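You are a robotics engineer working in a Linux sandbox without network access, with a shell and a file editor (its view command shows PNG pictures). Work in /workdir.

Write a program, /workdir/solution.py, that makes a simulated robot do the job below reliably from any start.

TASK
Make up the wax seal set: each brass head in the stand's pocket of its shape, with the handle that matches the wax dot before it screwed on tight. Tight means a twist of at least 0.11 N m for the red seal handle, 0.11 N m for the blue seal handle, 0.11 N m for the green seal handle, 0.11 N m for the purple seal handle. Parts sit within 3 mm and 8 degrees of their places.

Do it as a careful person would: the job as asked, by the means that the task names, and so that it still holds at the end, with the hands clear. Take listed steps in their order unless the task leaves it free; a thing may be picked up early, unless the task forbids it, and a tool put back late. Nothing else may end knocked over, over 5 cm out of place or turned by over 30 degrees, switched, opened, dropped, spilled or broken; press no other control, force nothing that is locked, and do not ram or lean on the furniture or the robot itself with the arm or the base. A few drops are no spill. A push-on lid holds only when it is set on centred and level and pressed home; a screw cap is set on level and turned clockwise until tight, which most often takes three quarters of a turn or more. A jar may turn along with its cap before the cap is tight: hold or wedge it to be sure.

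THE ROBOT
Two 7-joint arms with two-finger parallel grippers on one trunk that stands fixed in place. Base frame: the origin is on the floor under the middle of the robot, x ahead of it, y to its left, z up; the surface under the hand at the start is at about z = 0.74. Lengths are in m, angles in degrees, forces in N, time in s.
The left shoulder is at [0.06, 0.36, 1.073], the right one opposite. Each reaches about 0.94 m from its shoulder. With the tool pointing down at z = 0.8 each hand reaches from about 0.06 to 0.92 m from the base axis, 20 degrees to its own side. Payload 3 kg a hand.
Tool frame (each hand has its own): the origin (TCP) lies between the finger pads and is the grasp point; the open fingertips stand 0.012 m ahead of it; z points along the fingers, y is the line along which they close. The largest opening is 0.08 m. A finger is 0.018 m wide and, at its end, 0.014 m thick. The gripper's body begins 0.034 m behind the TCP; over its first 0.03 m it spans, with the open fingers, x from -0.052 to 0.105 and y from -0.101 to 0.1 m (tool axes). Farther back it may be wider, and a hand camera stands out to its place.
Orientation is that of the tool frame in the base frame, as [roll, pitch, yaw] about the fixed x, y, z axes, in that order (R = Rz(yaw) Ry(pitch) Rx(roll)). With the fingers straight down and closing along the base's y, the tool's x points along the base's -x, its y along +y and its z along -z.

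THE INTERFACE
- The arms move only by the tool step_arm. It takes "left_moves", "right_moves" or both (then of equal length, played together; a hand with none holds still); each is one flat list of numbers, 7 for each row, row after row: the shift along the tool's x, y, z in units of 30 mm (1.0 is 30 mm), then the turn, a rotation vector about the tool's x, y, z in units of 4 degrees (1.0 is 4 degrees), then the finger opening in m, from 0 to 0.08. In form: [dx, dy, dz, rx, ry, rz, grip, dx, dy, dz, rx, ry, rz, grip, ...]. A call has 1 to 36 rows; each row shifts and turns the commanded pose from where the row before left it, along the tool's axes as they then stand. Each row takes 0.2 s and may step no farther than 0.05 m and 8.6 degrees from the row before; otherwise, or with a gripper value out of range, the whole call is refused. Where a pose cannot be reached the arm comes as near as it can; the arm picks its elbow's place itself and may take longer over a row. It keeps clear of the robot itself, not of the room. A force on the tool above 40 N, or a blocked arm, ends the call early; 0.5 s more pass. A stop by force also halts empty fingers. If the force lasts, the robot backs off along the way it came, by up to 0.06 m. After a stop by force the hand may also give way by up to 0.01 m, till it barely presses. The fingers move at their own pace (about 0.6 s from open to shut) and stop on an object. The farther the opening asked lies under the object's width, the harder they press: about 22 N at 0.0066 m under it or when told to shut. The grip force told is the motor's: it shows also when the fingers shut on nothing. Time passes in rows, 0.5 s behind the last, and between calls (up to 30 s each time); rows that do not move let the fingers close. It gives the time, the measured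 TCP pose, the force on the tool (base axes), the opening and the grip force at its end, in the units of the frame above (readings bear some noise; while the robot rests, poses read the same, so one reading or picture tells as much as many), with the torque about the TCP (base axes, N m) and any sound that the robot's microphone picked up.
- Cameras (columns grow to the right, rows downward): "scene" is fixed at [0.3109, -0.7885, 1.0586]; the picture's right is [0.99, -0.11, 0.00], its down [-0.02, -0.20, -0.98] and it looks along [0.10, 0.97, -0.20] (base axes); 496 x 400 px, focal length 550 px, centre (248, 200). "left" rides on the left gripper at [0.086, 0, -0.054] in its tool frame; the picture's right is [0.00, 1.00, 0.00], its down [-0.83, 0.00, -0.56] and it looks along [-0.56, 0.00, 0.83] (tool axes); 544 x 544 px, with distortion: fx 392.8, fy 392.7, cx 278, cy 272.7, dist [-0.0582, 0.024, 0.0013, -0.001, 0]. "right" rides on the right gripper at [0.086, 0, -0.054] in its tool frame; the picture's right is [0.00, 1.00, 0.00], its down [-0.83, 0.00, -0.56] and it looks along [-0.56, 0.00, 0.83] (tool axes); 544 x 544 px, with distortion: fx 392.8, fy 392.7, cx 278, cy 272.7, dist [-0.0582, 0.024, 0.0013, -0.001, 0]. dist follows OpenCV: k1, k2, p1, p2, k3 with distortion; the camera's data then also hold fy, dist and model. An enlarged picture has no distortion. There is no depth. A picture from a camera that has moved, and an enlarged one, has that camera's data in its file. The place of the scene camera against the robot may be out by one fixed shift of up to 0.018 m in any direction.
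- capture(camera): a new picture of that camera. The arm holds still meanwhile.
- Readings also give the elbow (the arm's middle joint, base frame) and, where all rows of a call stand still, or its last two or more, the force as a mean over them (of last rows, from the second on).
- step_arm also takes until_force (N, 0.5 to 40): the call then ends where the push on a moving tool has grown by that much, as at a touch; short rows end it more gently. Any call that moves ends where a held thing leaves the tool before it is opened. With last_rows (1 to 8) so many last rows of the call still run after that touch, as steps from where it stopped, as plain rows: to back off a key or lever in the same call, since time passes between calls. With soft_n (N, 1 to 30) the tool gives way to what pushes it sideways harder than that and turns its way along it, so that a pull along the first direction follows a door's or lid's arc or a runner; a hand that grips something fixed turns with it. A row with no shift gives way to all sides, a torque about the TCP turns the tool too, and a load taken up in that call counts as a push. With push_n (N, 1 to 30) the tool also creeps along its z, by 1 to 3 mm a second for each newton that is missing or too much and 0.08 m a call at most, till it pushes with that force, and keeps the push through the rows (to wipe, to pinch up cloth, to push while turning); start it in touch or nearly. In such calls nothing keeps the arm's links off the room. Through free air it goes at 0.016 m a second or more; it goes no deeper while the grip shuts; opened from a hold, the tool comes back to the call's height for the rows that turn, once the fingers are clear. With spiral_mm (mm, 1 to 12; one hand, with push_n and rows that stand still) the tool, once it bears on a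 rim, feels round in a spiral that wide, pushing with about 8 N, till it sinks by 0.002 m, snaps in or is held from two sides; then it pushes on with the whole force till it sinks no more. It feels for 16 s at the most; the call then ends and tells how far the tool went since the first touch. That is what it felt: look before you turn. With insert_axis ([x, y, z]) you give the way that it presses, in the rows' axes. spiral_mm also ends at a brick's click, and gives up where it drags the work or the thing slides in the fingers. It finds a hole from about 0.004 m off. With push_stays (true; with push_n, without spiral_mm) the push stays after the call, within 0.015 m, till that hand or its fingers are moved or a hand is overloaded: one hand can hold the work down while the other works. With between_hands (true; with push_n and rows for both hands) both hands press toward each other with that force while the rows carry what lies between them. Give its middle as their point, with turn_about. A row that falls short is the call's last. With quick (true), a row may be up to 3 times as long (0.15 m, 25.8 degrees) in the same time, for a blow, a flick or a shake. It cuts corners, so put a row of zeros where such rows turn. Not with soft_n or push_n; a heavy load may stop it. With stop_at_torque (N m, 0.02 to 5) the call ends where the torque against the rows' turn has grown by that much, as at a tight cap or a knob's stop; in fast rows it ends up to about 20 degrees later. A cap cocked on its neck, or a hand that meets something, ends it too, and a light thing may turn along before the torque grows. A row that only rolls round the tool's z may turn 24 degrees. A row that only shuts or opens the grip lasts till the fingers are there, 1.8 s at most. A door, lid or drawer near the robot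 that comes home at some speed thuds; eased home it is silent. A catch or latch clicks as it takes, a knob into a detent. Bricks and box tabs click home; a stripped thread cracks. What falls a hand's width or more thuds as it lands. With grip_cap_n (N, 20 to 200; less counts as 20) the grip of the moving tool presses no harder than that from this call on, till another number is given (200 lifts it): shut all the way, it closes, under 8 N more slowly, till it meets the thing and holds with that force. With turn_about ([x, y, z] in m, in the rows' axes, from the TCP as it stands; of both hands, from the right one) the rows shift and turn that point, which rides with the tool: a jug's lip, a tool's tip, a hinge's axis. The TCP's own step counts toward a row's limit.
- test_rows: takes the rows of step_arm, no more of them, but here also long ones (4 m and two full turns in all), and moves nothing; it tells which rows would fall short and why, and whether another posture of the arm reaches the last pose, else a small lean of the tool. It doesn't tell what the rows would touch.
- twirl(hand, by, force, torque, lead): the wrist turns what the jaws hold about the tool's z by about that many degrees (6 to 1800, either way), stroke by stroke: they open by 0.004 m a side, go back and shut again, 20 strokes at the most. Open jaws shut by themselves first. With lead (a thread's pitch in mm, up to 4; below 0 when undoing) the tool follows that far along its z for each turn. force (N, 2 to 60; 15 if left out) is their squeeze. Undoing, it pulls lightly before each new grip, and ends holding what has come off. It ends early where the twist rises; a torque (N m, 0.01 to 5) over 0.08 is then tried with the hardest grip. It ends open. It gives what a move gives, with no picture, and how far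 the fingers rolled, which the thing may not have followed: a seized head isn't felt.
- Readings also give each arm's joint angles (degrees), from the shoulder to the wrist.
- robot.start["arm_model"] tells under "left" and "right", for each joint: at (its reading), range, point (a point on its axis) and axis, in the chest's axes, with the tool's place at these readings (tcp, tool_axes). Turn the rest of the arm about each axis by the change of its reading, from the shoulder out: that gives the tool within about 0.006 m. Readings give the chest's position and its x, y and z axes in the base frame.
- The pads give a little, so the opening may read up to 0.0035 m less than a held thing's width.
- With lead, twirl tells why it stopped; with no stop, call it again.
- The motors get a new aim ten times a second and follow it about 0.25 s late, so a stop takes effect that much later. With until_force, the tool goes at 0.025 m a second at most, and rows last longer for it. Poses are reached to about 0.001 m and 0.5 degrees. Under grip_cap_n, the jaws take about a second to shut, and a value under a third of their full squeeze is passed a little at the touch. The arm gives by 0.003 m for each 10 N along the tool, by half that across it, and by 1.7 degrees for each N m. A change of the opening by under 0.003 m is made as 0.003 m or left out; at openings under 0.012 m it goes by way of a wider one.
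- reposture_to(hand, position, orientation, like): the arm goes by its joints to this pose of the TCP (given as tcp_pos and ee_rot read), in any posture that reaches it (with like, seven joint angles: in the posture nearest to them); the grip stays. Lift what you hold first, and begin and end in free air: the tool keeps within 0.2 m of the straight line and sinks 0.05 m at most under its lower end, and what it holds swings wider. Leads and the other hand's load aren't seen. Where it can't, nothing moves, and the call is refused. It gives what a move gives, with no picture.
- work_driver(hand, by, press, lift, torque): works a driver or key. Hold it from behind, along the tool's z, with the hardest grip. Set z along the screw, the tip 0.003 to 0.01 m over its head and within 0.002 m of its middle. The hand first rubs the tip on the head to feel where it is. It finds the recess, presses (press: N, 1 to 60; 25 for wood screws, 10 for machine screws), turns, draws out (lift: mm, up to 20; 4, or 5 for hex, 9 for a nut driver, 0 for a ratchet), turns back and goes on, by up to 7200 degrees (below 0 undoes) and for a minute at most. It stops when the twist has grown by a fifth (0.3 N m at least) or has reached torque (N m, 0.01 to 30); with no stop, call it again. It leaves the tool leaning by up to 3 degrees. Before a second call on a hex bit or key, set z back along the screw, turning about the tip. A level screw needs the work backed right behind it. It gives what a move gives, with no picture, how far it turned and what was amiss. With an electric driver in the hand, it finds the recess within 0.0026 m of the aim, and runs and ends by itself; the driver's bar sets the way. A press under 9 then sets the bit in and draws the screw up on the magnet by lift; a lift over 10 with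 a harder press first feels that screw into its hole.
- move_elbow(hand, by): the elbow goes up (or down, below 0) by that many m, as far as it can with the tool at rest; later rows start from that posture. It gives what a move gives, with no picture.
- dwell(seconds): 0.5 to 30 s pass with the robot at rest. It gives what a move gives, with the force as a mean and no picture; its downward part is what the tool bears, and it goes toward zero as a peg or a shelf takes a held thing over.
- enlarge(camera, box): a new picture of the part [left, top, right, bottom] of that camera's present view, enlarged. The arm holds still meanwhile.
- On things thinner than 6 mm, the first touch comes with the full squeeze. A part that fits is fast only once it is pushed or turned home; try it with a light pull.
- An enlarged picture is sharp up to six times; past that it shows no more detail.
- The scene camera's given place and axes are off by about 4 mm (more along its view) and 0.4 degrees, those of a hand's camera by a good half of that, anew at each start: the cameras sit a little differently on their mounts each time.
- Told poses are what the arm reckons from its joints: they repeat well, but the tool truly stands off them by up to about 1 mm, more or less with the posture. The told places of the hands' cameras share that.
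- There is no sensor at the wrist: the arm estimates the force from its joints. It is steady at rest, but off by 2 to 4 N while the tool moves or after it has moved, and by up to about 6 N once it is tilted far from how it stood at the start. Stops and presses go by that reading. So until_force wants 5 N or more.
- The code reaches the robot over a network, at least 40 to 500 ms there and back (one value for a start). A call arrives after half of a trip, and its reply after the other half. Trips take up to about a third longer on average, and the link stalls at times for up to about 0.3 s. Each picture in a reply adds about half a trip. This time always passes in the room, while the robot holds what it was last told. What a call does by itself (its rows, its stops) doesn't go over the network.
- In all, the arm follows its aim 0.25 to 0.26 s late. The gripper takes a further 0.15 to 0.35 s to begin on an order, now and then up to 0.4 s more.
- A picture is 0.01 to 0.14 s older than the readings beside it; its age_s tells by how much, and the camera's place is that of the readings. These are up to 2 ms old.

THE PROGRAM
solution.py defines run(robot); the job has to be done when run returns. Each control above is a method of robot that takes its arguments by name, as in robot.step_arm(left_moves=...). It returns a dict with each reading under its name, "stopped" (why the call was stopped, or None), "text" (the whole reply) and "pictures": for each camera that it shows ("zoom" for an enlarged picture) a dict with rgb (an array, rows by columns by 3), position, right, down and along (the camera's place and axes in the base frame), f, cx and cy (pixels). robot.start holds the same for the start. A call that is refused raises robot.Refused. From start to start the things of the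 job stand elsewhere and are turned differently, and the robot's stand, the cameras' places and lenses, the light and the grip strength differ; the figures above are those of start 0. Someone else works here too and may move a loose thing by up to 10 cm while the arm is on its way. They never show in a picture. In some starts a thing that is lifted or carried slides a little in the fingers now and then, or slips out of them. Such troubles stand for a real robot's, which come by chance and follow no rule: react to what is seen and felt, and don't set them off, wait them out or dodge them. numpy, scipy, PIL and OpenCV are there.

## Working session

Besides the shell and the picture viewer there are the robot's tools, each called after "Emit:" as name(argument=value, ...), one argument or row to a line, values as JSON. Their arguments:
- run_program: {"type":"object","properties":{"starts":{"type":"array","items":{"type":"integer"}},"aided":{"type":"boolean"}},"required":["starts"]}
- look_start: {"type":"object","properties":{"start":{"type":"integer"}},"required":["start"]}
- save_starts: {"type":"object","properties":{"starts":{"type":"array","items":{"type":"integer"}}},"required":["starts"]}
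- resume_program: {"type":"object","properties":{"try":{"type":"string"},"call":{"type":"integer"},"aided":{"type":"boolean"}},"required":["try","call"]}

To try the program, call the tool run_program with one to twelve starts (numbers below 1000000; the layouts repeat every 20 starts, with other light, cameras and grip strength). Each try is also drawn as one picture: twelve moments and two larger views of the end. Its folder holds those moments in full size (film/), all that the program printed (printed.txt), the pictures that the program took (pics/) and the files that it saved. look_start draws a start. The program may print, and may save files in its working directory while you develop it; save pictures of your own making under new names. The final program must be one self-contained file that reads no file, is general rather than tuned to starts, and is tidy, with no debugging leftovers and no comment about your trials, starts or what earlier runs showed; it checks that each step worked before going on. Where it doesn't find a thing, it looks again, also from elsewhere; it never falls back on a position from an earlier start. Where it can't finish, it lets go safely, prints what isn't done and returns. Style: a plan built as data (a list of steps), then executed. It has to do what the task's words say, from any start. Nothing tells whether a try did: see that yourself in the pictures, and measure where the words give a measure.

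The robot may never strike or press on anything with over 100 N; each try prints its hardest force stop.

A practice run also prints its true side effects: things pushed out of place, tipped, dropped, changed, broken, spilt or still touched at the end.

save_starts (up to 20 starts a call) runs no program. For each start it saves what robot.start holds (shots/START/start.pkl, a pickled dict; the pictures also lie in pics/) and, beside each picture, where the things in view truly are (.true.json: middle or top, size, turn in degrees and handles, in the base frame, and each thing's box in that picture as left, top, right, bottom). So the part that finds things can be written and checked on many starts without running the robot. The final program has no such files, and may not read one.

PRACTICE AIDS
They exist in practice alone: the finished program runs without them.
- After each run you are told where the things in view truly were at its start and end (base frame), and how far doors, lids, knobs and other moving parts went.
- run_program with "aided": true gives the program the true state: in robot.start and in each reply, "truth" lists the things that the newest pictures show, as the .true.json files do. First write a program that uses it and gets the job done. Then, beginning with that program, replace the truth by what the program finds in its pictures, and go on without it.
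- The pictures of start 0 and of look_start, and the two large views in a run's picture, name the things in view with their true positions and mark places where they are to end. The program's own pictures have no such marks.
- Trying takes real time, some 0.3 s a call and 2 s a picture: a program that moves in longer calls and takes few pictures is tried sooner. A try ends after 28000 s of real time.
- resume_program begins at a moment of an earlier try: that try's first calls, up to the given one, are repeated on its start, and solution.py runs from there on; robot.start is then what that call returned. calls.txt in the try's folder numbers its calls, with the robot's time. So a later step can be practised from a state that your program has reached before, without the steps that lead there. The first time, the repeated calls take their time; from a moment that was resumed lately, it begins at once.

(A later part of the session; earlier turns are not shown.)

Emit:
run_program(
  starts=[40,41,42,43,44,45,46,47,48,49,50,51],
)

```text
start 40: the program ran to its end; ended at 1285 s after 520 calls; force stops 0; side effects: none; picture: runs/021_start40/film.png
truly, at the start (base frame, m): wax seal stand middle [0.478, -0.016, 0.762], turned -102.0 degrees; square seal head middle [0.683, 0.167, 0.751], turned 61.0 degrees; heart seal head middle [0.451, 0.262, 0.764], turned -81.0 degrees; hexagon seal head middle [0.67, 0.046, 0.753], turned 81.0 degrees; oval seal head middle [0.615, 0.242, 0.764], turned 159.0 degrees; red seal handle middle [0.529, -0.243, 0.8], turned 174.0 degrees; blue seal handle middle [0.459, -0.301, 0.8], turned 174.0 degrees; green seal handle middle [0.523, -0.307, 0.8], turned 174.0 degrees; purple seal handle middle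 [0.466, -0.237, 0.8], turned 174.0 degrees; handle peg holder middle [0.494, -0.272, 0.76], turned -96.0 degrees; envelope middle [0.697, -0.348, 0.741], turned -94.0 degrees; rubber stamp middle [0.691, -0.197, 0.753], turned -89.0 degrees; powdered card middle [0.689, -0.529, 0.741], turned -98.0 degrees; card scrap middle [0.724, 0.242, 0.741], turned -176.0 degrees; rubber stamp middle [0.758, -0.133, 0.753], turned -95.0 degrees; beige project mat middle [0.518, -0.038, 0.744], turned -96.0 degrees
truly, at the end (base frame, m): wax seal stand middle [0.479, -0.016, 0.762], turned -102.0 degrees; square seal head middle [0.506, 0.062, 0.783], turned 79.0 degrees; heart seal head middle [0.494, 0.008, 0.783], turned -104.0 degrees; hexagon seal head middle [0.483, -0.045, 0.783], turned 78.0 degrees; oval seal head middle [0.473, -0.1, 0.783], turned 75.0 degrees; red seal handle middle [0.506, 0.062, 0.829], turned -139.0 degrees; blue seal handle middle [0.495, 0.008, 0.829], turned 161.0 degrees; green seal handle middle [0.483, -0.045, 0.829], turned 163.0 degrees; purple seal handle middle [0.473, -0.1, 0.829], turned 162.0 degrees; card base middle [0.673, -0.698, 0.741], turned -93.0 degrees; powdered card middle [0.689, -0.529, 0.741], turned -98.0 degrees; paste pot middle [0.803, -0.7, 0.751], turned -96.0 degrees; card blank middle [0.784, 0.557, 0.741], turned -94.0 degrees
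Setback: the right hand stopped (the held thing left the tool).
The seal set is made up.
t 1285.4 calls 521

start 41: the program ran to its end; ended at 1173 s after 423 calls; force stops 0; side effects: none; picture: runs/021_start41/film.png
truly, at the start (base frame, m): wax seal stand middle [0.606, -0.034, 0.762], turned 6.0 degrees; square seal head middle [0.463, 0.199, 0.764], turned 38.0 degrees; heart seal head middle [0.41, 0.086, 0.764], turned 144.0 degrees; hexagon seal head middle [0.622, 0.069, 0.764], turned 150.0 degrees; oval seal head middle [0.65, 0.161, 0.76], turned 3.0 degrees; red seal handle middle [0.515, -0.229, 0.8], turned 174.0 degrees; blue seal handle middle [0.445, -0.286, 0.8], turned 174.0 degrees; green seal handle middle [0.509, -0.292, 0.8], turned 174.0 degrees; purple seal handle middle [0.451, -0.222, 0.8], turned 174.0 degrees; handle peg holder middle [0.48, -0.257, 0.76], turned -96.0 degrees; rubber stamp middle [0.676, -0.221, 0.753], turned -89.0 degrees; envelope middle [0.682, -0.373, 0.741], turned -94.0 degrees; card scrap middle [0.709, 0.218, 0.741], turned -176.0 degrees; rubber stamp middle [0.743, -0.157, 0.753], turned -96.0 degrees; ink cube middle [0.821, 0.227, 0.755], turned -106.0 degrees; beige project mat middle [0.503, -0.023, 0.744], turned -96.0 degrees
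truly, at the end (base frame, m): wax seal stand middle [0.606, -0.034, 0.762], turned 5.0 degrees; square seal head middle [0.523, -0.031, 0.783], turned 7.0 degrees; heart seal head middle [0.578, -0.027, 0.783], turned 3.0 degrees; hexagon seal head middle [0.632, -0.02, 0.783], turned 124.0 degrees; oval seal head middle [0.687, -0.015, 0.783], turned 4.0 degrees; red seal handle middle [0.523, -0.031, 0.829], turned 178.0 degrees; blue seal handle middle [0.577, -0.026, 0.829], turned 176.0 degrees; green seal handle middle [0.632, -0.02, 0.829], turned 178.0 degrees; purple seal handle middle [0.687, -0.015, 0.829], turned 177.0 degrees; card base middle [0.658, -0.722, 0.741], turned -93.0 degrees; powdered card middle [0.674, -0.553, 0.741], turned -98.0 degrees; paste pot middle [0.788, -0.725, 0.751], turned -96.0 degrees; card blank middle [0.77, 0.533, 0.741], turned -94.0 degrees; envelope middle [0.682, -0.373, 0.741], turned -94.0 degrees; heat gun power switch middle [0.917, -0.606, 0.799], turned to -0.0 degrees (shut 0.0, open 40.0)
truly, parts that move: heat gun power switch turns from 0 (shut) to 40 (open) degrees: -0 at the start, -0 to -0 on the way, -0 at the end; stamp platform lid turns from 0 (shut) to 168 (open) degrees: -0.8 at the start, -0.8 to -0.8 on the way, -0.8 at the end
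The seal set is made up.
t 1173.4 calls 424

start 42: the program ran to its end; ended at 1174 s after 442 calls; force stops 0; side effects: none; picture: runs/021_start42/film.png
truly, at the start (base frame, m): wax seal stand middle [0.716, 0.053, 0.762], turned 107.0 degrees; square seal head middle [0.617, 0.243, 0.764], turned -82.0 degrees; heart seal head middle [0.511, -0.045, 0.764], turned 56.0 degrees; hexagon seal head middle [0.465, 0.298, 0.764], turned -20.0 degrees; oval seal head middle [0.55, 0.361, 0.764], turned 57.0 degrees; red seal handle middle [0.654, -0.181, 0.8], turned -175.0 degrees; blue seal handle middle [0.596, -0.251, 0.8], turned -175.0 degrees; green seal handle middle [0.66, -0.245, 0.8], turned -175.0 degrees; purple seal handle middle [0.591, -0.187, 0.8], turned -175.0 degrees; beige project mat middle [0.604, 0.018, 0.744], turned -85.0 degrees; handle peg holder middle [0.625, -0.216, 0.76], turned -85.0 degrees; card scrap middle [0.754, 0.307, 0.741], turned -165.0 degrees; card blank middle [0.811, 0.111, 0.741], turned -81.0 degrees; rubber stamp middle [0.803, -0.131, 0.753], turned -79.0 degrees; ink cube middle [0.862, 0.337, 0.755], turned -95.0 degrees; card blank middle [0.769, 0.469, 0.741], turned -86.0 degrees
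truly, at the end (base frame, m): wax seal stand middle [0.716, 0.053, 0.762], turned 107.0 degrees; square seal head middle [0.729, -0.029, 0.783], turned -73.0 degrees; heart seal head middle [0.714, 0.024, 0.783], turned 107.0 degrees; hexagon seal head middle [0.697, 0.076, 0.783], turned -15.0 degrees; oval seal head middle [0.681, 0.129, 0.783], turned 103.0 degrees; red seal handle middle [0.729, -0.029, 0.829], turned -174.0 degrees; blue seal handle middle [0.713, 0.024, 0.829], turned -176.0 degrees; green seal handle middle [0.697, 0.076, 0.829], turned 169.0 degrees; purple seal handle middle [0.681, 0.129, 0.829], turned -119.0 degrees; card blank middle [0.755, 0.628, 0.741], turned -83.0 degrees; card blank middle [0.769, 0.469, 0.741], turned -86.0 degrees
The seal set is made up.
t 1174.2 calls 443

start 43: the program ran to its end; ended at 1256 s after 433 calls; force stops 0; side effects: none; picture: runs/021_start43/film.png
truly, at the start (base frame, m): wax seal stand middle [0.65, 0.075, 0.762], turned 134.0 degrees; square seal head middle [0.47, 0.238, 0.764], turned -41.0 degrees; heart seal head middle [0.453, -0.093, 0.764], turned 114.0 degrees; hexagon seal head middle [0.465, 0.146, 0.764], turned -157.0 degrees; oval seal head middle [0.541, 0.313, 0.764], turned -122.0 degrees; red seal handle middle [0.576, -0.219, 0.8], turned 177.0 degrees; blue seal handle middle [0.509, -0.28, 0.8], turned 177.0 degrees; green seal handle middle [0.573, -0.283, 0.8], turned 177.0 degrees; purple seal handle middle [0.512, -0.216, 0.8], turned 177.0 degrees; handle peg holder middle [0.543, -0.25, 0.76], turned -93.0 degrees; rubber stamp middle [0.739, -0.196, 0.753], turned -86.0 degrees; envelope middle [0.753, -0.346, 0.741], turned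 -90.0 degrees; beige project mat middle [0.554, -0.015, 0.744], turned -93.0 degrees; card scrap middle [0.747, 0.244, 0.741], turned -172.0 degrees; rubber stamp middle [0.802, -0.128, 0.753], turned -92.0 degrees; card blank middle [0.778, 0.043, 0.741], turned -89.0 degrees
truly, at the end (base frame, m): wax seal stand middle [0.65, 0.075, 0.762], turned 134.0 degrees; square seal head middle [0.699, 0.008, 0.783], turned -47.0 degrees; heart seal head middle [0.661, 0.048, 0.783], turned 134.0 degrees; hexagon seal head middle [0.623, 0.088, 0.783], turned -168.0 degrees; oval seal head middle [0.585, 0.127, 0.783], turned 131.0 degrees; red seal handle middle [0.699, 0.008, 0.829], turned 177.0 degrees; blue seal handle middle [0.661, 0.048, 0.829], turned 176.0 degrees; green seal handle middle [0.623, 0.088, 0.829], turned 176.0 degrees; purple seal handle middle [0.585, 0.127, 0.829], turned 178.0 degrees; card base middle [0.749, -0.697, 0.741], turned -89.0 degrees; powdered card middle [0.755, -0.527, 0.741], turned -94.0 degrees; card blank middle [0.79, 0.563, 0.741], turned -91.0 degrees; card scrap middle [0.806, 0.732, 0.741], turned -82.0 degrees; card scrap middle [0.81, 0.822, 0.741], turned -112.0 degrees; paste pot middle [0.879, -0.692, 0.751], turned -92.0 degrees
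The seal set is made up.
t 1255.8 calls 434

start 44: the program ran to its end; ended at 1277 s after 462 calls; force stops 0; side effects: none; picture: runs/021_start44/film.png
truly, at the start (base frame, m): wax seal stand middle [0.587, 0.166, 0.762], turned -15.0 degrees; square seal head middle [0.519, -0.036, 0.764], turned 86.0 degrees; heart seal head middle [0.566, 0.006, 0.764], turned 123.0 degrees; hexagon seal head middle [0.42, 0.275, 0.764], turned 42.0 degrees; oval seal head middle [0.546, 0.297, 0.764], turned 130.0 degrees; red seal handle middle [0.488, -0.239, 0.8], turned 179.0 degrees; blue seal handle middle [0.423, -0.302, 0.8], turned 179.0 degrees; green seal handle middle [0.487, -0.303, 0.8], turned 179.0 degrees; purple seal handle middle [0.424, -0.238, 0.8], turned 179.0 degrees; card scrap middle [0.65, 0.211, 0.741], turned -171.0 degrees; card blank middle [0.683, 0.371, 0.741], turned -92.0 degrees; ink cube middle [0.761, 0.229, 0.755], turned -101.0 degrees; handle peg holder middle [0.456, -0.27, 0.76], turned -91.0 degrees; rubber stamp middle [0.652, -0.229, 0.753], turned -85.0 degrees; card blank middle [0.686, 0.53, 0.741], turned -89.0 degrees; card blank middle [0.844, 0.408, 0.741], turned -92.0 degrees
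truly, at the end (base frame, m): wax seal stand middle [0.589, 0.166, 0.761], turned -16.0 degrees; square seal head middle [0.514, 0.199, 0.788], turned 75.0 degrees; heart seal head middle [0.567, 0.183, 0.784], turned -16.0 degrees; hexagon seal head middle [0.62, 0.169, 0.78], turned 43.0 degrees; oval seal head middle [0.672, 0.154, 0.777], turned 163.0 degrees; red seal handle middle [0.518, 0.199, 0.833], turned 179.0 degrees; blue seal handle middle [0.57, 0.184, 0.829], turned 176.0 degrees; green seal handle middle [0.623, 0.169, 0.826], turned -171.0 degrees; purple seal handle middle [0.675, 0.154, 0.822], turned 176.0 degrees; card base middle [0.673, -0.729, 0.741], turned -88.0 degrees; powdered card middle [0.676, -0.56, 0.741], turned -93.0 degrees; card blank middle [0.686, 0.53, 0.741], turned -89.0 degrees; paste pot middle [0.803, -0.722, 0.751], turned -91.0 degrees; envelope middle [0.669, -0.379, 0.741], turned -89.0 degrees; card blank middle [0.683, 0.371, 0.741], turned -92.0 degrees
truly, parts that move: stamp platform lid turns from 0 (shut) to 168 (open) degrees: -0.8 at the start, -0.8 to -0.8 on the way, -0.8 at the end; heat gun power switch turns from 0 (shut) to 40 (open) degrees: -0 at the start, -0 to -0 on the way, -0 at the end
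Setback: the right hand stopped (the held thing left the tool).
The seal set is made up.
t 1276.6 calls 463

start 45: the program ran to its end; ended at 1321 s after 474 calls; force stops 0; side effects: none; picture: runs/021_start45/film.png
truly, at the start (base frame, m): wax seal stand middle [0.427, -0.048, 0.762], turned -93.0 degrees; square seal head middle [0.445, 0.234, 0.764], turned -162.0 degrees; heart seal head middle [0.513, -0.046, 0.764], turned -94.0 degrees; hexagon seal head middle [0.585, 0.056, 0.759], turned -29.0 degrees; oval seal head middle [0.347, -0.056, 0.764], turned 44.0 degrees; red seal handle middle [0.467, -0.253, 0.8], turned 177.0 degrees; blue seal handle middle [0.4, -0.313, 0.8], turned 177.0 degrees; green seal handle middle [0.464, -0.317, 0.8], turned 177.0 degrees; purple seal handle middle [0.403, -0.249, 0.8], turned 177.0 degrees; envelope middle [0.64, -0.39, 0.741], turned -91.0 degrees; handle peg holder middle [0.433, -0.283, 0.76], turned -93.0 degrees; rubber stamp middle [0.628, -0.239, 0.753], turned -87.0 degrees; powdered card middle [0.639, -0.571, 0.741], turned -95.0 degrees; beige project mat middle [0.447, -0.049, 0.744], turned -93.0 degrees; rubber stamp middle [0.692, -0.173, 0.753], turned -93.0 degrees; card scrap middle [0.822, -0.361, 0.741], turned -108.0 degrees
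truly, at the end (base frame, m): wax seal stand middle [0.426, -0.047, 0.762], turned -93.0 degrees; square seal head middle [0.442, 0.035, 0.783], turned -93.0 degrees; heart seal head middle [0.438, -0.021, 0.783], turned -92.0 degrees; hexagon seal head middle [0.436, -0.075, 0.783], turned -96.0 degrees; oval seal head middle [0.432, -0.13, 0.783], turned 85.0 degrees; red seal handle middle [0.442, 0.035, 0.829], turned 177.0 degrees; blue seal handle middle [0.439, -0.021, 0.829], turned 162.0 degrees; green seal handle middle [0.436, -0.075, 0.829], turned 168.0 degrees; purple seal handle middle [0.432, -0.13, 0.829], turned 138.0 degrees; powdered card middle [0.639, -0.571, 0.741], turned -95.0 degrees; card base middle [0.63, -0.74, 0.741], turned -90.0 degrees; card scrap middle [0.712, 0.687, 0.741], turned -83.0 degrees; card blank middle [0.692, 0.518, 0.741], turned -92.0 degrees; paste pot middle [0.76, -0.738, 0.751], turned -93.0 degrees; card scrap middle [0.717, 0.777, 0.741], turned -113.0 degrees; die press die lid middle [0.844, 0.716, 0.8], turned to -0.7 degrees (shut 0.0, open 115.0)
truly, parts that move: die press die lid turns from 0 (shut) to 115 (open) degrees: -0.7 at the start, -0.7 to -0.7 on the way, -0.7 at the end
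The seal set is made up.
t 1321.3 calls 475

start 46: the program ran to its end; ended at 1462 s after 481 calls; force stops 0; side effects: none; picture: runs/021_start46/film.png
truly, at the start (base frame, m): wax seal stand middle [0.57, -0.003, 0.762], turned -95.0 degrees; square seal head middle [0.683, -0.009, 0.764], turned 165.0 degrees; heart seal head middle [0.74, 0.251, 0.76], turned -100.0 degrees; hexagon seal head middle [0.515, 0.282, 0.764], turned -97.0 degrees; oval seal head middle [0.676, 0.201, 0.764], turned 10.0 degrees; red seal handle middle [0.605, -0.21, 0.8], turned 175.0 degrees; blue seal handle middle [0.536, -0.268, 0.8], turned 175.0 degrees; green seal handle middle [0.6, -0.273, 0.8], turned 175.0 degrees; purple seal handle middle [0.541, -0.204, 0.8], turned 175.0 degrees; handle peg holder middle [0.57, -0.239, 0.76], turned -95.0 degrees; card scrap middle [0.793, 0.232, 0.741], turned -175.0 degrees; rubber stamp middle [0.762, -0.207, 0.753], turned -89.0 degrees; envelope middle [0.768, -0.359, 0.741], turned -93.0 degrees; card blank middle [0.837, 0.388, 0.741], turned -97.0 degrees; beige project mat middle [0.59, -0.005, 0.744], turned -95.0 degrees; rubber stamp middle [0.828, -0.143, 0.753], turned -95.0 degrees
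truly, at the end (base frame, m): wax seal stand middle [0.57, -0.003, 0.762], turned -95.0 degrees; square seal head middle [0.588, 0.078, 0.783], turned 175.0 degrees; heart seal head middle [0.583, 0.024, 0.783], turned -95.0 degrees; hexagon seal head middle [0.579, -0.031, 0.783], turned -97.0 degrees; oval seal head middle [0.574, -0.086, 0.783], turned 84.0 degrees; red seal handle middle [0.588, 0.078, 0.829], turned 168.0 degrees; blue seal handle middle [0.583, 0.024, 0.829], turned 153.0 degrees; green seal handle middle [0.579, -0.031, 0.829], turned 155.0 degrees; purple seal handle middle [0.574, -0.086, 0.829], turned 141.0 degrees; card base middle [0.746, -0.708, 0.741], turned -92.0 degrees; powdered card middle [0.761, -0.539, 0.741], turned -97.0 degrees; card blank middle [0.852, 0.548, 0.741], turned -94.0 degrees; paste pot middle [0.876, -0.71, 0.751], turned -95.0 degrees
truly, parts that move: stamp platform lid turns from 0 (shut) to 168 (open) degrees: -0.8 at the start, -0.8 to -0.8 on the way, -0.8 at the end; dies drawer slides from 0 (shut) to 304 (open) mm: 0 at the start, 0 to 0 on the way, 0 at the end
The seal set is made up.
t 1461.5 calls 482

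start 47: the program ran to its end; ended at 1142 s after 410 calls; force stops 0; side effects: none; picture: runs/021_start47/film.png
truly, at the start (base frame, m): wax seal stand middle [0.439, 0.078, 0.762], turned -91.0 degrees; square seal head middle [0.531, 0.141, 0.764], turned -58.0 degrees; heart seal head middle [0.48, 0.363, 0.764], turned -58.0 degrees; hexagon seal head middle [0.354, 0.191, 0.764], turned 76.0 degrees; oval seal head middle [0.533, 0.007, 0.764], turned 9.0 degrees; red seal handle middle [0.488, -0.126, 0.8], turned 179.0 degrees; blue seal handle middle [0.423, -0.189, 0.8], turned 179.0 degrees; green seal handle middle [0.487, -0.19, 0.8], turned 179.0 degrees; purple seal handle middle [0.424, -0.125, 0.8], turned 179.0 degrees; rubber stamp middle [0.646, -0.11, 0.753], turned -85.0 degrees; handle peg holder middle [0.455, -0.157, 0.76], turned -91.0 degrees; card scrap middle [0.649, 0.33, 0.741], turned -172.0 degrees; rubber stamp middle [0.708, -0.042, 0.753], turned -92.0 degrees; envelope middle [0.662, -0.261, 0.741], turned -90.0 degrees; card blank middle [0.683, 0.129, 0.741], turned -88.0 degrees; ink cube middle [0.76, 0.347, 0.755], turned -102.0 degrees
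truly, at the end (base frame, m): wax seal stand middle [0.438, 0.078, 0.762], turned -91.0 degrees; square seal head middle [0.451, 0.16, 0.783], turned 1.0 degrees; heart seal head middle [0.449, 0.105, 0.783], turned -90.0 degrees; hexagon seal head middle [0.449, 0.05, 0.783], turned 88.0 degrees; oval seal head middle [0.448, -0.005, 0.783], turned 88.0 degrees; red seal handle middle [0.451, 0.16, 0.829], turned -118.0 degrees; blue seal handle middle [0.45, 0.105, 0.829], turned -121.0 degrees; green seal handle middle [0.449, 0.05, 0.829], turned -122.0 degrees; purple seal handle middle [0.448, -0.005, 0.829], turned -138.0 degrees; card base middle [0.662, -0.611, 0.741], turned -89.0 degrees; card blank middle [0.689, 0.649, 0.741], turned -90.0 degrees; card blank middle [0.684, 0.489, 0.741], turned -93.0 degrees; card scrap middle [0.704, 0.819, 0.741], turned -82.0 degrees; paste pot middle [0.792, -0.605, 0.751], turned -92.0 degrees; powdered card middle [0.667, -0.441, 0.741], turned -94.0 degrees; die press die lid middle [0.835, 0.851, 0.8], turned to -0.7 degrees (shut 0.0, open 115.0)
truly, parts that move: die press die lid turns from 0 (shut) to 115 (open) degrees: -0.7 at the start, -0.7 to -0.7 on the way, -0.7 at the end; die press cutting plate slides from 0 (shut) to 280 (open) mm: 0 at the start, 0 to 0 on the way, 0 at the end
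The seal set is made up.
t 1141.8 calls 411

start 48: the program ran to its end; ended at 1411 s after 515 calls; force stops 0; side effects: none; picture: runs/021_start48/film.png
truly, at the start (base frame, m): wax seal stand middle [0.564, -0.06, 0.762], turned -95.0 degrees; square seal head middle [0.688, 0.03, 0.764], turned -102.0 degrees; heart seal head middle [0.604, 0.146, 0.764], turned -62.0 degrees; hexagon seal head middle [0.497, 0.056, 0.764], turned -18.0 degrees; oval seal head middle [0.67, -0.094, 0.764], turned -98.0 degrees; red seal handle middle [0.597, -0.267, 0.8], turned 175.0 degrees; blue seal handle middle [0.528, -0.325, 0.8], turned 175.0 degrees; green seal handle middle [0.591, -0.331, 0.8], turned 175.0 degrees; purple seal handle middle [0.533, -0.262, 0.8], turned 175.0 degrees; handle peg holder middle [0.562, -0.296, 0.76], turned -95.0 degrees; rubber stamp middle [0.759, -0.259, 0.753], turned -89.0 degrees; beige project mat middle [0.584, -0.062, 0.744], turned -95.0 degrees; envelope middle [0.765, -0.41, 0.741], turned -93.0 degrees; card scrap middle [0.789, 0.18, 0.741], turned -175.0 degrees; rubber stamp middle [0.825, -0.195, 0.753], turned -95.0 degrees; powdered card middle [0.758, -0.59, 0.741], turned -97.0 degrees
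truly, at the end (base frame, m): wax seal stand middle [0.564, -0.061, 0.762], turned -95.0 degrees; square seal head middle [0.582, 0.02, 0.783], turned -97.0 degrees; heart seal head middle [0.576, -0.034, 0.783], turned -97.0 degrees; hexagon seal head middle [0.572, -0.089, 0.783], turned 22.0 degrees; oval seal head middle [0.567, -0.144, 0.783], turned -97.0 degrees; red seal handle middle [0.582, 0.02, 0.829], turned 156.0 degrees; blue seal handle middle [0.577, -0.034, 0.829], turned 156.0 degrees; green seal handle middle [0.572, -0.089, 0.829], turned 165.0 degrees; purple seal handle middle [0.567, -0.144, 0.829], turned 152.0 degrees; powdered card middle [0.758, -0.59, 0.741], turned -97.0 degrees; card base middle [0.743, -0.76, 0.741], turned -92.0 degrees; envelope middle [0.765, -0.41, 0.741], turned -93.0 degrees; card scrap middle [0.873, 0.664, 0.741], turned -85.0 degrees
truly, parts that move: dies drawer slides from 0 (shut) to 304 (open) mm: 0 at the start, 0 to 0 on the way, 0 at the end
Setback: the right hand stopped (the held thing left the tool).
Setback: the left hand stopped (the held thing left the tool).
The seal set is made up.
t 1410.7 calls 516

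start 49: the program ran to its end; ended at 1271 s after 432 calls; force stops 0; side effects: none; picture: runs/021_start49/film.png
truly, at the start (base frame, m): wax seal stand middle [0.524, -0.035, 0.762], turned 162.0 degrees; square seal head middle [0.629, 0.056, 0.758], turned -104.0 degrees; heart seal head middle [0.457, 0.321, 0.764], turned 99.0 degrees; hexagon seal head middle [0.53, 0.355, 0.764], turned 103.0 degrees; oval seal head middle [0.448, 0.142, 0.764], turned -49.0 degrees; red seal handle middle [0.505, -0.208, 0.8], turned 175.0 degrees; blue seal handle middle [0.436, -0.267, 0.8], turned 175.0 degrees; green seal handle middle [0.5, -0.272, 0.8], turned 175.0 degrees; purple seal handle middle [0.442, -0.203, 0.8], turned 175.0 degrees; card scrap middle [0.692, 0.241, 0.741], turned -175.0 degrees; handle peg holder middle [0.471, -0.238, 0.76], turned -95.0 degrees; beige project mat middle [0.49, -0.003, 0.744], turned -95.0 degrees; rubber stamp middle [0.667, -0.198, 0.753], turned -88.0 degrees; ink cube middle [0.803, 0.252, 0.755], turned -105.0 degrees; card blank middle [0.735, 0.398, 0.741], turned -96.0 degrees; card blank middle [0.716, 0.039, 0.741], turned -91.0 degrees
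truly, at the end (base frame, m): wax seal stand middle [0.524, -0.035, 0.762], turned 162.0 degrees; square seal head middle [0.599, -0.071, 0.783], turned 161.0 degrees; heart seal head middle [0.547, -0.053, 0.783], turned 161.0 degrees; hexagon seal head middle [0.495, -0.037, 0.783], turned 100.0 degrees; oval seal head middle [0.442, -0.02, 0.783], turned -19.0 degrees; red seal handle middle [0.599, -0.071, 0.829], turned 178.0 degrees; blue seal handle middle [0.547, -0.054, 0.829], turned 175.0 degrees; green seal handle middle [0.495, -0.037, 0.829], turned 176.0 degrees; purple seal handle middle [0.442, -0.02, 0.829], turned 171.0 degrees; card base middle [0.656, -0.699, 0.741], turned -92.0 degrees; powdered card middle [0.67, -0.529, 0.741], turned -97.0 degrees; card blank middle [0.748, 0.558, 0.741], turned -93.0 degrees; paste pot middle [0.787, -0.699, 0.751], turned -95.0 degrees; card blank middle [0.735, 0.398, 0.741], turned -96.0 degrees; heat gun power switch middle [0.913, -0.579, 0.799], turned to -0.0 degrees (shut 0.0, open 40.0); envelope middle [0.675, -0.349, 0.741], turned -93.0 degrees
truly, parts that move: heat gun power switch turns from 0 (shut) to 40 (open) degrees: -0 at the start, -0 to -0 on the way, -0 at the end
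The seal set is made up.
t 1271.1 calls 433

start 50: the program ran to its end; ended at 1378 s after 455 calls; force stops 0; side effects: none; picture: runs/021_start50/film.png
truly, at the start (base frame, m): wax seal stand middle [0.593, 0.002, 0.762], turned -91.0 degrees; square seal head middle [0.638, 0.306, 0.764], turned -112.0 degrees; heart seal head middle [0.673, 0.051, 0.764], turned -150.0 degrees; hexagon seal head middle [0.707, 0.295, 0.764], turned 3.0 degrees; oval seal head middle [0.512, 0.084, 0.764], turned 48.0 degrees; red seal handle middle [0.641, -0.202, 0.8], turned 179.0 degrees; blue seal handle middle [0.576, -0.265, 0.8], turned 179.0 degrees; green seal handle middle [0.64, -0.266, 0.8], turned 179.0 degrees; purple seal handle middle [0.577, -0.201, 0.8], turned 179.0 degrees; handle peg holder middle [0.609, -0.234, 0.76], turned -91.0 degrees; card scrap middle [0.798, 0.256, 0.741], turned -171.0 degrees; envelope middle [0.817, -0.334, 0.741], turned -89.0 degrees; beige project mat middle [0.613, 0.001, 0.744], turned -91.0 degrees; rubber stamp middle [0.8, -0.184, 0.753], turned -85.0 degrees; card blank middle [0.834, 0.055, 0.741], turned -87.0 degrees; ink cube middle [0.908, 0.274, 0.755], turned -101.0 degrees
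truly, at the end (base frame, m): wax seal stand middle [0.593, 0.002, 0.762], turned -91.0 degrees; square seal head middle [0.605, 0.084, 0.783], turned -90.0 degrees; heart seal head middle [0.603, 0.029, 0.783], turned -91.0 degrees; hexagon seal head middle [0.603, -0.026, 0.783], turned 27.0 degrees; oval seal head middle [0.602, -0.08, 0.783], turned 88.0 degrees; red seal handle middle [0.605, 0.084, 0.829], turned 164.0 degrees; blue seal handle middle [0.604, 0.029, 0.829], turned 160.0 degrees; green seal handle middle [0.603, -0.026, 0.829], turned 165.0 degrees; purple seal handle middle [0.602, -0.08, 0.829], turned 148.0 degrees; card base middle [0.821, -0.684, 0.741], turned -88.0 degrees; card blank middle [0.833, 0.575, 0.741], turned -89.0 degrees; powdered card middle [0.824, -0.515, 0.741], turned -93.0 degrees
Setback: the square head is not where it was.
The seal set is made up.
t 1377.7 calls 456

start 51: the program ran to its end; ended at 1103 s after 539 calls; force stops 0; side effects: ws hexagon on the floor; picture: runs/021_start51/film.png
truly, at the start (base frame, m): wax seal stand middle [0.684, 0.237, 0.762], turned -170.0 degrees; square seal head middle [0.781, 0.37, 0.758], turned -36.0 degrees; heart seal head middle [0.529, 0.043, 0.764], turned 157.0 degrees; hexagon seal head middle [0.765, 0.112, 0.759], turned -1.0 degrees; oval seal head middle [0.527, -0.017, 0.764], turned -106.0 degrees; red seal handle middle [0.655, -0.126, 0.8], turned 177.0 degrees; blue seal handle middle [0.588, -0.187, 0.8], turned 177.0 degrees; green seal handle middle [0.652, -0.19, 0.8], turned 177.0 degrees; purple seal handle middle [0.591, -0.123, 0.8], turned 177.0 degrees; handle peg holder middle [0.622, -0.157, 0.76], turned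 -93.0 degrees; beige project mat middle [0.633, 0.078, 0.744], turned -93.0 degrees; card scrap middle [0.838, 0.332, 0.741], turned -173.0 degrees; rubber stamp middle [0.826, -0.108, 0.753], turned -87.0 degrees; card blank middle [0.868, 0.13, 0.741], turned -89.0 degrees
truly, at the end (base frame, m): wax seal stand middle [0.684, 0.237, 0.762], turned -170.0 degrees; square seal head middle [0.781, 0.37, 0.758], turned -37.0 degrees; heart seal head middle [0.712, 0.231, 0.783], turned -169.0 degrees; hexagon seal head middle [0.267, 0.428, 0.013], turned 23.0 degrees; oval seal head middle [0.605, 0.211, 0.783], turned -169.0 degrees; red seal handle middle [0.655, -0.126, 0.8], turned 177.0 degrees; blue seal handle middle [0.588, -0.187, 0.8], turned 177.0 degrees; green seal handle middle [0.652, -0.19, 0.8], turned 177.0 degrees; purple seal handle middle [0.592, -0.123, 0.8], turned 177.0 degrees; handle peg holder middle [0.622, -0.157, 0.76], turned -93.0 degrees; envelope middle [0.839, -0.259, 0.741], turned -91.0 degrees; rubber stamp middle [0.826, -0.108, 0.753], turned -87.0 degrees; beige project mat middle [0.633, 0.078, 0.744], turned -93.0 degrees; powdered card middle [0.84, -0.439, 0.741], turned -95.0 degrees; rubber stamp middle [0.89, -0.041, 0.753], turned -93.0 degrees; card scrap middle [1.021, -0.228, 0.741], turned -108.0 degrees
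Setback: the hexagon head is nowhere to be seen.
Setback: the hexagon head is nowhere to be seen.
Setback: the fingers met something on their way to the square head.
Setback: the fingers met something on their way to the square head.
Setback: the hexagon head is nowhere to be seen.
Setback: the hexagon head is nowhere to be seen.
Setback: the fingers met something on their way to the square head.
Setback: the fingers met something on their way to the square head.
Setback: the hexagon head is nowhere to be seen.
Setback: the hexagon head is nowhere to be seen.
t 1102.8 calls 540
```

```bash
cd /workdir; cut -c1-210 runs/021_start51/trace.txt | head -90
```

```text
  18   42 calib 0.97 [-0.05  1.86 -0.73 -0.01  0.05 -0.18] [ 683.4   236.91  774.55   -0.13   -0.17 -169.17]
  27   70 calib 0.98 [ 1.04  0.44  2.21  0.21 -0.07  0.22] [ 683.63  236.65  774.89   -0.12    0.4  -169.71]
  32   85 inspect [ 660. -120.  805.] 0.95 ('red handle', 'tilt 0.0 z 761.3', '')
  36   95 inspect [ 591. -187.  805.] 0.94 ('blue handle', 'tilt 0.2 z 761.4', '')
  40  105 inspect [ 658. -190.  805.] 0.93 ('green handle', 'tilt 0.2 z 760.9', '')
  44  114 inspect [ 595. -119.  805.] 0.95 ('purple handle', 'tilt 0.1 z 761.5', '')
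  48  124 inspect [528. -16. 762.] 0.94 ('oval head', 'tilt 0.5 z 749.7', '')
  52  134 inspect [528.  41. 762.] 0.99 ('heart head', 'tilt 0.5 z 749.4', '')
  57  150 inspect [756. 114. 762.] 0.96 ('hexagon head', 'tilt 27.2 z 745.9', '')
  61  160 inspect [771. 375. 762.] 0.91 ('square head', 'tilt 35.9 z 746.1', '')
  63  160 MOVE oval head left -> stand take [527. -17. 778.] roll 67 lean 0 s 606 put [604. 211. 797.] roll -19 lean 0 s 568 rest 0 g 0.0 op 28 cpu 0.1
  65  165   check oval head 0.87 [ 0.18 -0.28  0.    0.    0.    0.86]  
  72  174   ease 6 [ 0.01 -0.1  -0.3   0.1   0.3   0.33]
  77  181   follow oval head held 0.88 [-0.16 -0.04  0.02 -0.11  0.06  0.38] 
  77  181   follow stand  1.00 [-0.5   0.82 -0.68 -0.45  0.    0.61] 
  89  193   ease 12 [-0.05  0.19 -0.28  0.1   0.06 -0.05]
  90  194   let go [-0.22  0.77  9.12  0.1   0.06 -0.05] F [-0.6  0.4 -1.2] op 13.6
  96  200   follow stand  0.98 [-0.3  -0.32 -0.57 -0.46 -0.05 -0.02] 
  96  200   check oval head 0.97 [-0.27  0.52  0.    0.    0.    0.37]  home
  98  200 MOVE hexagon head left -> mat take [764. 113. 757.] roll 63 lean 10 s 720 put [470. 127. 767.] roll 7 lean 30 s 405 rest 7 g 0.0 op 33 cpu 0.4
 100  206   check hexagon head 0.86 [-0.31  0.    0.24  0.18 -0.1   0.19]  
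 110  217   ease 9 [-0.01  0.19  0.21  0.49 -0.01 -0.01]
 115  228   let go [286.77   5.76 -60.99  20.18 -18.35  55.5 ] F [0.6 1.3 0.1] op 25.2
 123  242 inspect [470. 126. 770.] 0.14 ('hexagon head', 'tilt 10.8 z 751.4', '')
 146  290 inspect [ 606. -103.  762.] 0.31 ('square head', 'tilt 90.8 z 836.0', '')
 160  325 inspect [ 596. -206.  762.] 0.00 None
 164  334 inspect [ 646. -211.  762.] 0.00 None
 164  334 Setback: the hexagon head is nowhere to be seen.
 171  350 inspect [470. 126. 770.] 0.15 ('hexagon head', 'tilt 2.4 z 749.9', '')
 194  398 inspect [ 606. -102.  762.] 0.00 None
 198  408 inspect [ 670. -102.  762.] 0.00 None
 212  442 inspect [ 566. -142.  762.] 0.39 ('heart head', 'tilt 79.5 z 749.2', '')
 216  452 inspect [ 595. -206.  762.] 0.00 None
 220  462 inspect [ 645. -211.  762.] 0.00 None
 220  462 Setback: the hexagon head is nowhere to be seen.
 227  478 inspect [470. 126. 770.] 0.12 ('hexagon head', 'tilt 1.3 z 757.0', '')
 229  478 MOVE heart head left -> stand take [528.  43. 778.] roll -19 lean 0 s 572 put [712. 232. 797.] roll -8 lean 0 s 668 rest 0 g 0.0 op 28 cpu 0.1
 231  483   check heart head 0.98 [0.1  0.11 0.   0.   0.   0.31]  
 238  492   ease 6 [ 0.13 -0.09 -0.2  -0.2  -0.2   0.16]
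 243  499   follow heart head held 0.90 [-0.58 -0.15  0.13 -0.09 -0.1   0.28] 
 243  499   follow stand  0.99 [ 0.53 -0.76 -0.71 -0.5   0.04 -0.05] 
 255  511   ease 12 [ 0.02 -0.08  0.33  0.11  0.1  -0.25]
 256  513   let go [-0.33 -0.09  9.23  0.11  0.1  -0.25] F [ 0.   0.8 -0.3] op 13.6
 262  518   follow stand  0.95 [-0.06 -0.16 -0.55  0.09  0.24 -0.03] 
 262  518   check heart head 0.94 [-0.37  0.22  0.    0.    0.    0.44]  home
 266  527 inspect [470. 126. 770.] 0.12 ('hexagon head', 'tilt 8.7 z 752.3', '')
 268  527 MOVE square head left -> mat take [779. 371. 756.] roll 7 lean 10 s 699 put [469. 103. 767.] roll 10 lean 30 s 413 rest 16 g 0.0 op 31 cpu 0.4
 270  532   check square head 0.81 [-0.54  0.65  0.15 -0.21  0.04 -0.2 ]  
 276  540 STOP stopped in row 1 (left hand): the force on the tool changed by as much as was asked; the commanded pose now lies on the row's line, as far along as th
 276  540   ease 5 [-0.07  0.77 -6.55  0.14 -0.11  0.18]
 276  540 Setback: the fingers met something on their way to the square head.
 282  552 inspect [470. 126. 770.] 0.15 ('hexagon head', 'tilt 15.8 z 752.7', '')
 284  552 MOVE square head left -> mat take [779. 371. 756.] roll 7 lean 10 s 699 put [469. 103. 767.] roll -14 lean 30 s 438 rest 16 g 0.0 op 31 cpu 0.4
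 286  557   check square head 0.80 [-0.39  0.13  0.2  -0.03  0.02 -0.1 ]  
 292  565 STOP stopped in row 1 (left hand): the force on the tool changed by as much as was asked; the commanded pose now lies on the row's line, as far along as th
 292  565   ease 5 [-0.6   0.45 -6.15  0.16 -0.1  -0.08]
 292  565 Setback: the fingers met something on their way to the square head.
 298  577 inspect [470. 126. 770.] 0.13 ('hexagon head', 'tilt 12.3 z 751.1', '')
 321  626 inspect [ 607. -103.  762.] 0.00 None
 335  660 inspect [ 566. -129.  762.] 0.00 None
 339  670 inspect [ 596. -206.  762.] 0.00 None
 343  679 inspect [ 645. -211.  762.] 0.00 None
 343  679 Setback: the hexagon head is nowhere to be seen.
 350  695 inspect [470. 126. 770.] 0.11 ('hexagon head', 'tilt 18.6 z 756.5', '')
 373  744 inspect [ 608. -102.  762.] 0.00 None
 387  778 inspect [ 567. -133.  762.] 0.26 ('square head', 'tilt 42.9 z 744.3', '')
 391  788 inspect [ 596. -207.  762.] 0.00 None
 395  797 inspect [ 645. -210.  762.] 0.00 None
 395  797 Setback: the hexagon head is nowhere to be seen.
 402  813 inspect [470. 126. 770.] 0.13 ('hexagon head', 'tilt 10.3 z 755.4', '')
 404  813 MOVE square head left -> mat take [779. 371. 756.] roll 7 lean 10 s 699 put [397. 107. 767.] roll -10 lean 30 s 374 rest 16 g 0.0 op 31 cpu 0.3
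 406  818   check square head 0.79 [ 0.1  -0.15  0.19  0.18  0.18 -0.42]  
 412  826 STOP stopped in row 1 (left hand): the force on the tool changed by as much as was asked; the commanded pose now lies on the row's line, as far along as th
 412  826   ease 5 [ 0.08  0.79 -5.96  0.31 -0.26 -0.17]
 412  826 Setback: the fingers met something on their way to the square head.
 418  838 inspect [470. 126. 770.] 0.13 ('hexagon head', 'tilt 8.9 z 758.4', '')
 420  838 MOVE square head left -> mat take [779. 371. 756.] roll 6 lean 10 s 699 put [470. 103. 767.] roll -35 lean 30 s 471 rest 16 g 0.0 op 31 cpu 0.3
 422  843   check square head 0.79 [-0.03  0.54  0.18  0.13  0.2  -0.17]  
 428  851 STOP stopped in row 1 (left hand): the force on the tool changed by as much as was asked; the commanded pose now lies on the row's line, as far along as th
 428  851   ease 5 [-0.09  0.24 -5.84 -0.01  0.36  0.01]
 428  851 Setback: the fingers met something on their way to the square head.
 434  863 inspect [470. 126. 770.] 0.14 ('hexagon head', 'tilt 19.8 z 755.5', '')
 457  912 inspect [ 607. -103.  762.] 0.00 None
 471  946 inspect [ 567. -132.  762.] 0.38 ('square head', 'tilt 52.4 z 752.1', '')
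 475  956 inspect [ 597. -206.  762.] 0.00 None
 479  966 inspect [ 645. -210.  762.] 0.00 None
 479  966 Setback: the hexagon head is nowhere to be seen.
 486  981 inspect [470. 126. 770.] 0.14 ('hexagon head', 'tilt 1.7 z 749.6', '')
 509 1030 inspect [ 607. -101.  762.] 0.00 None
 513 1039 inspect [ 669. -103.  762.] 0.00 None
```

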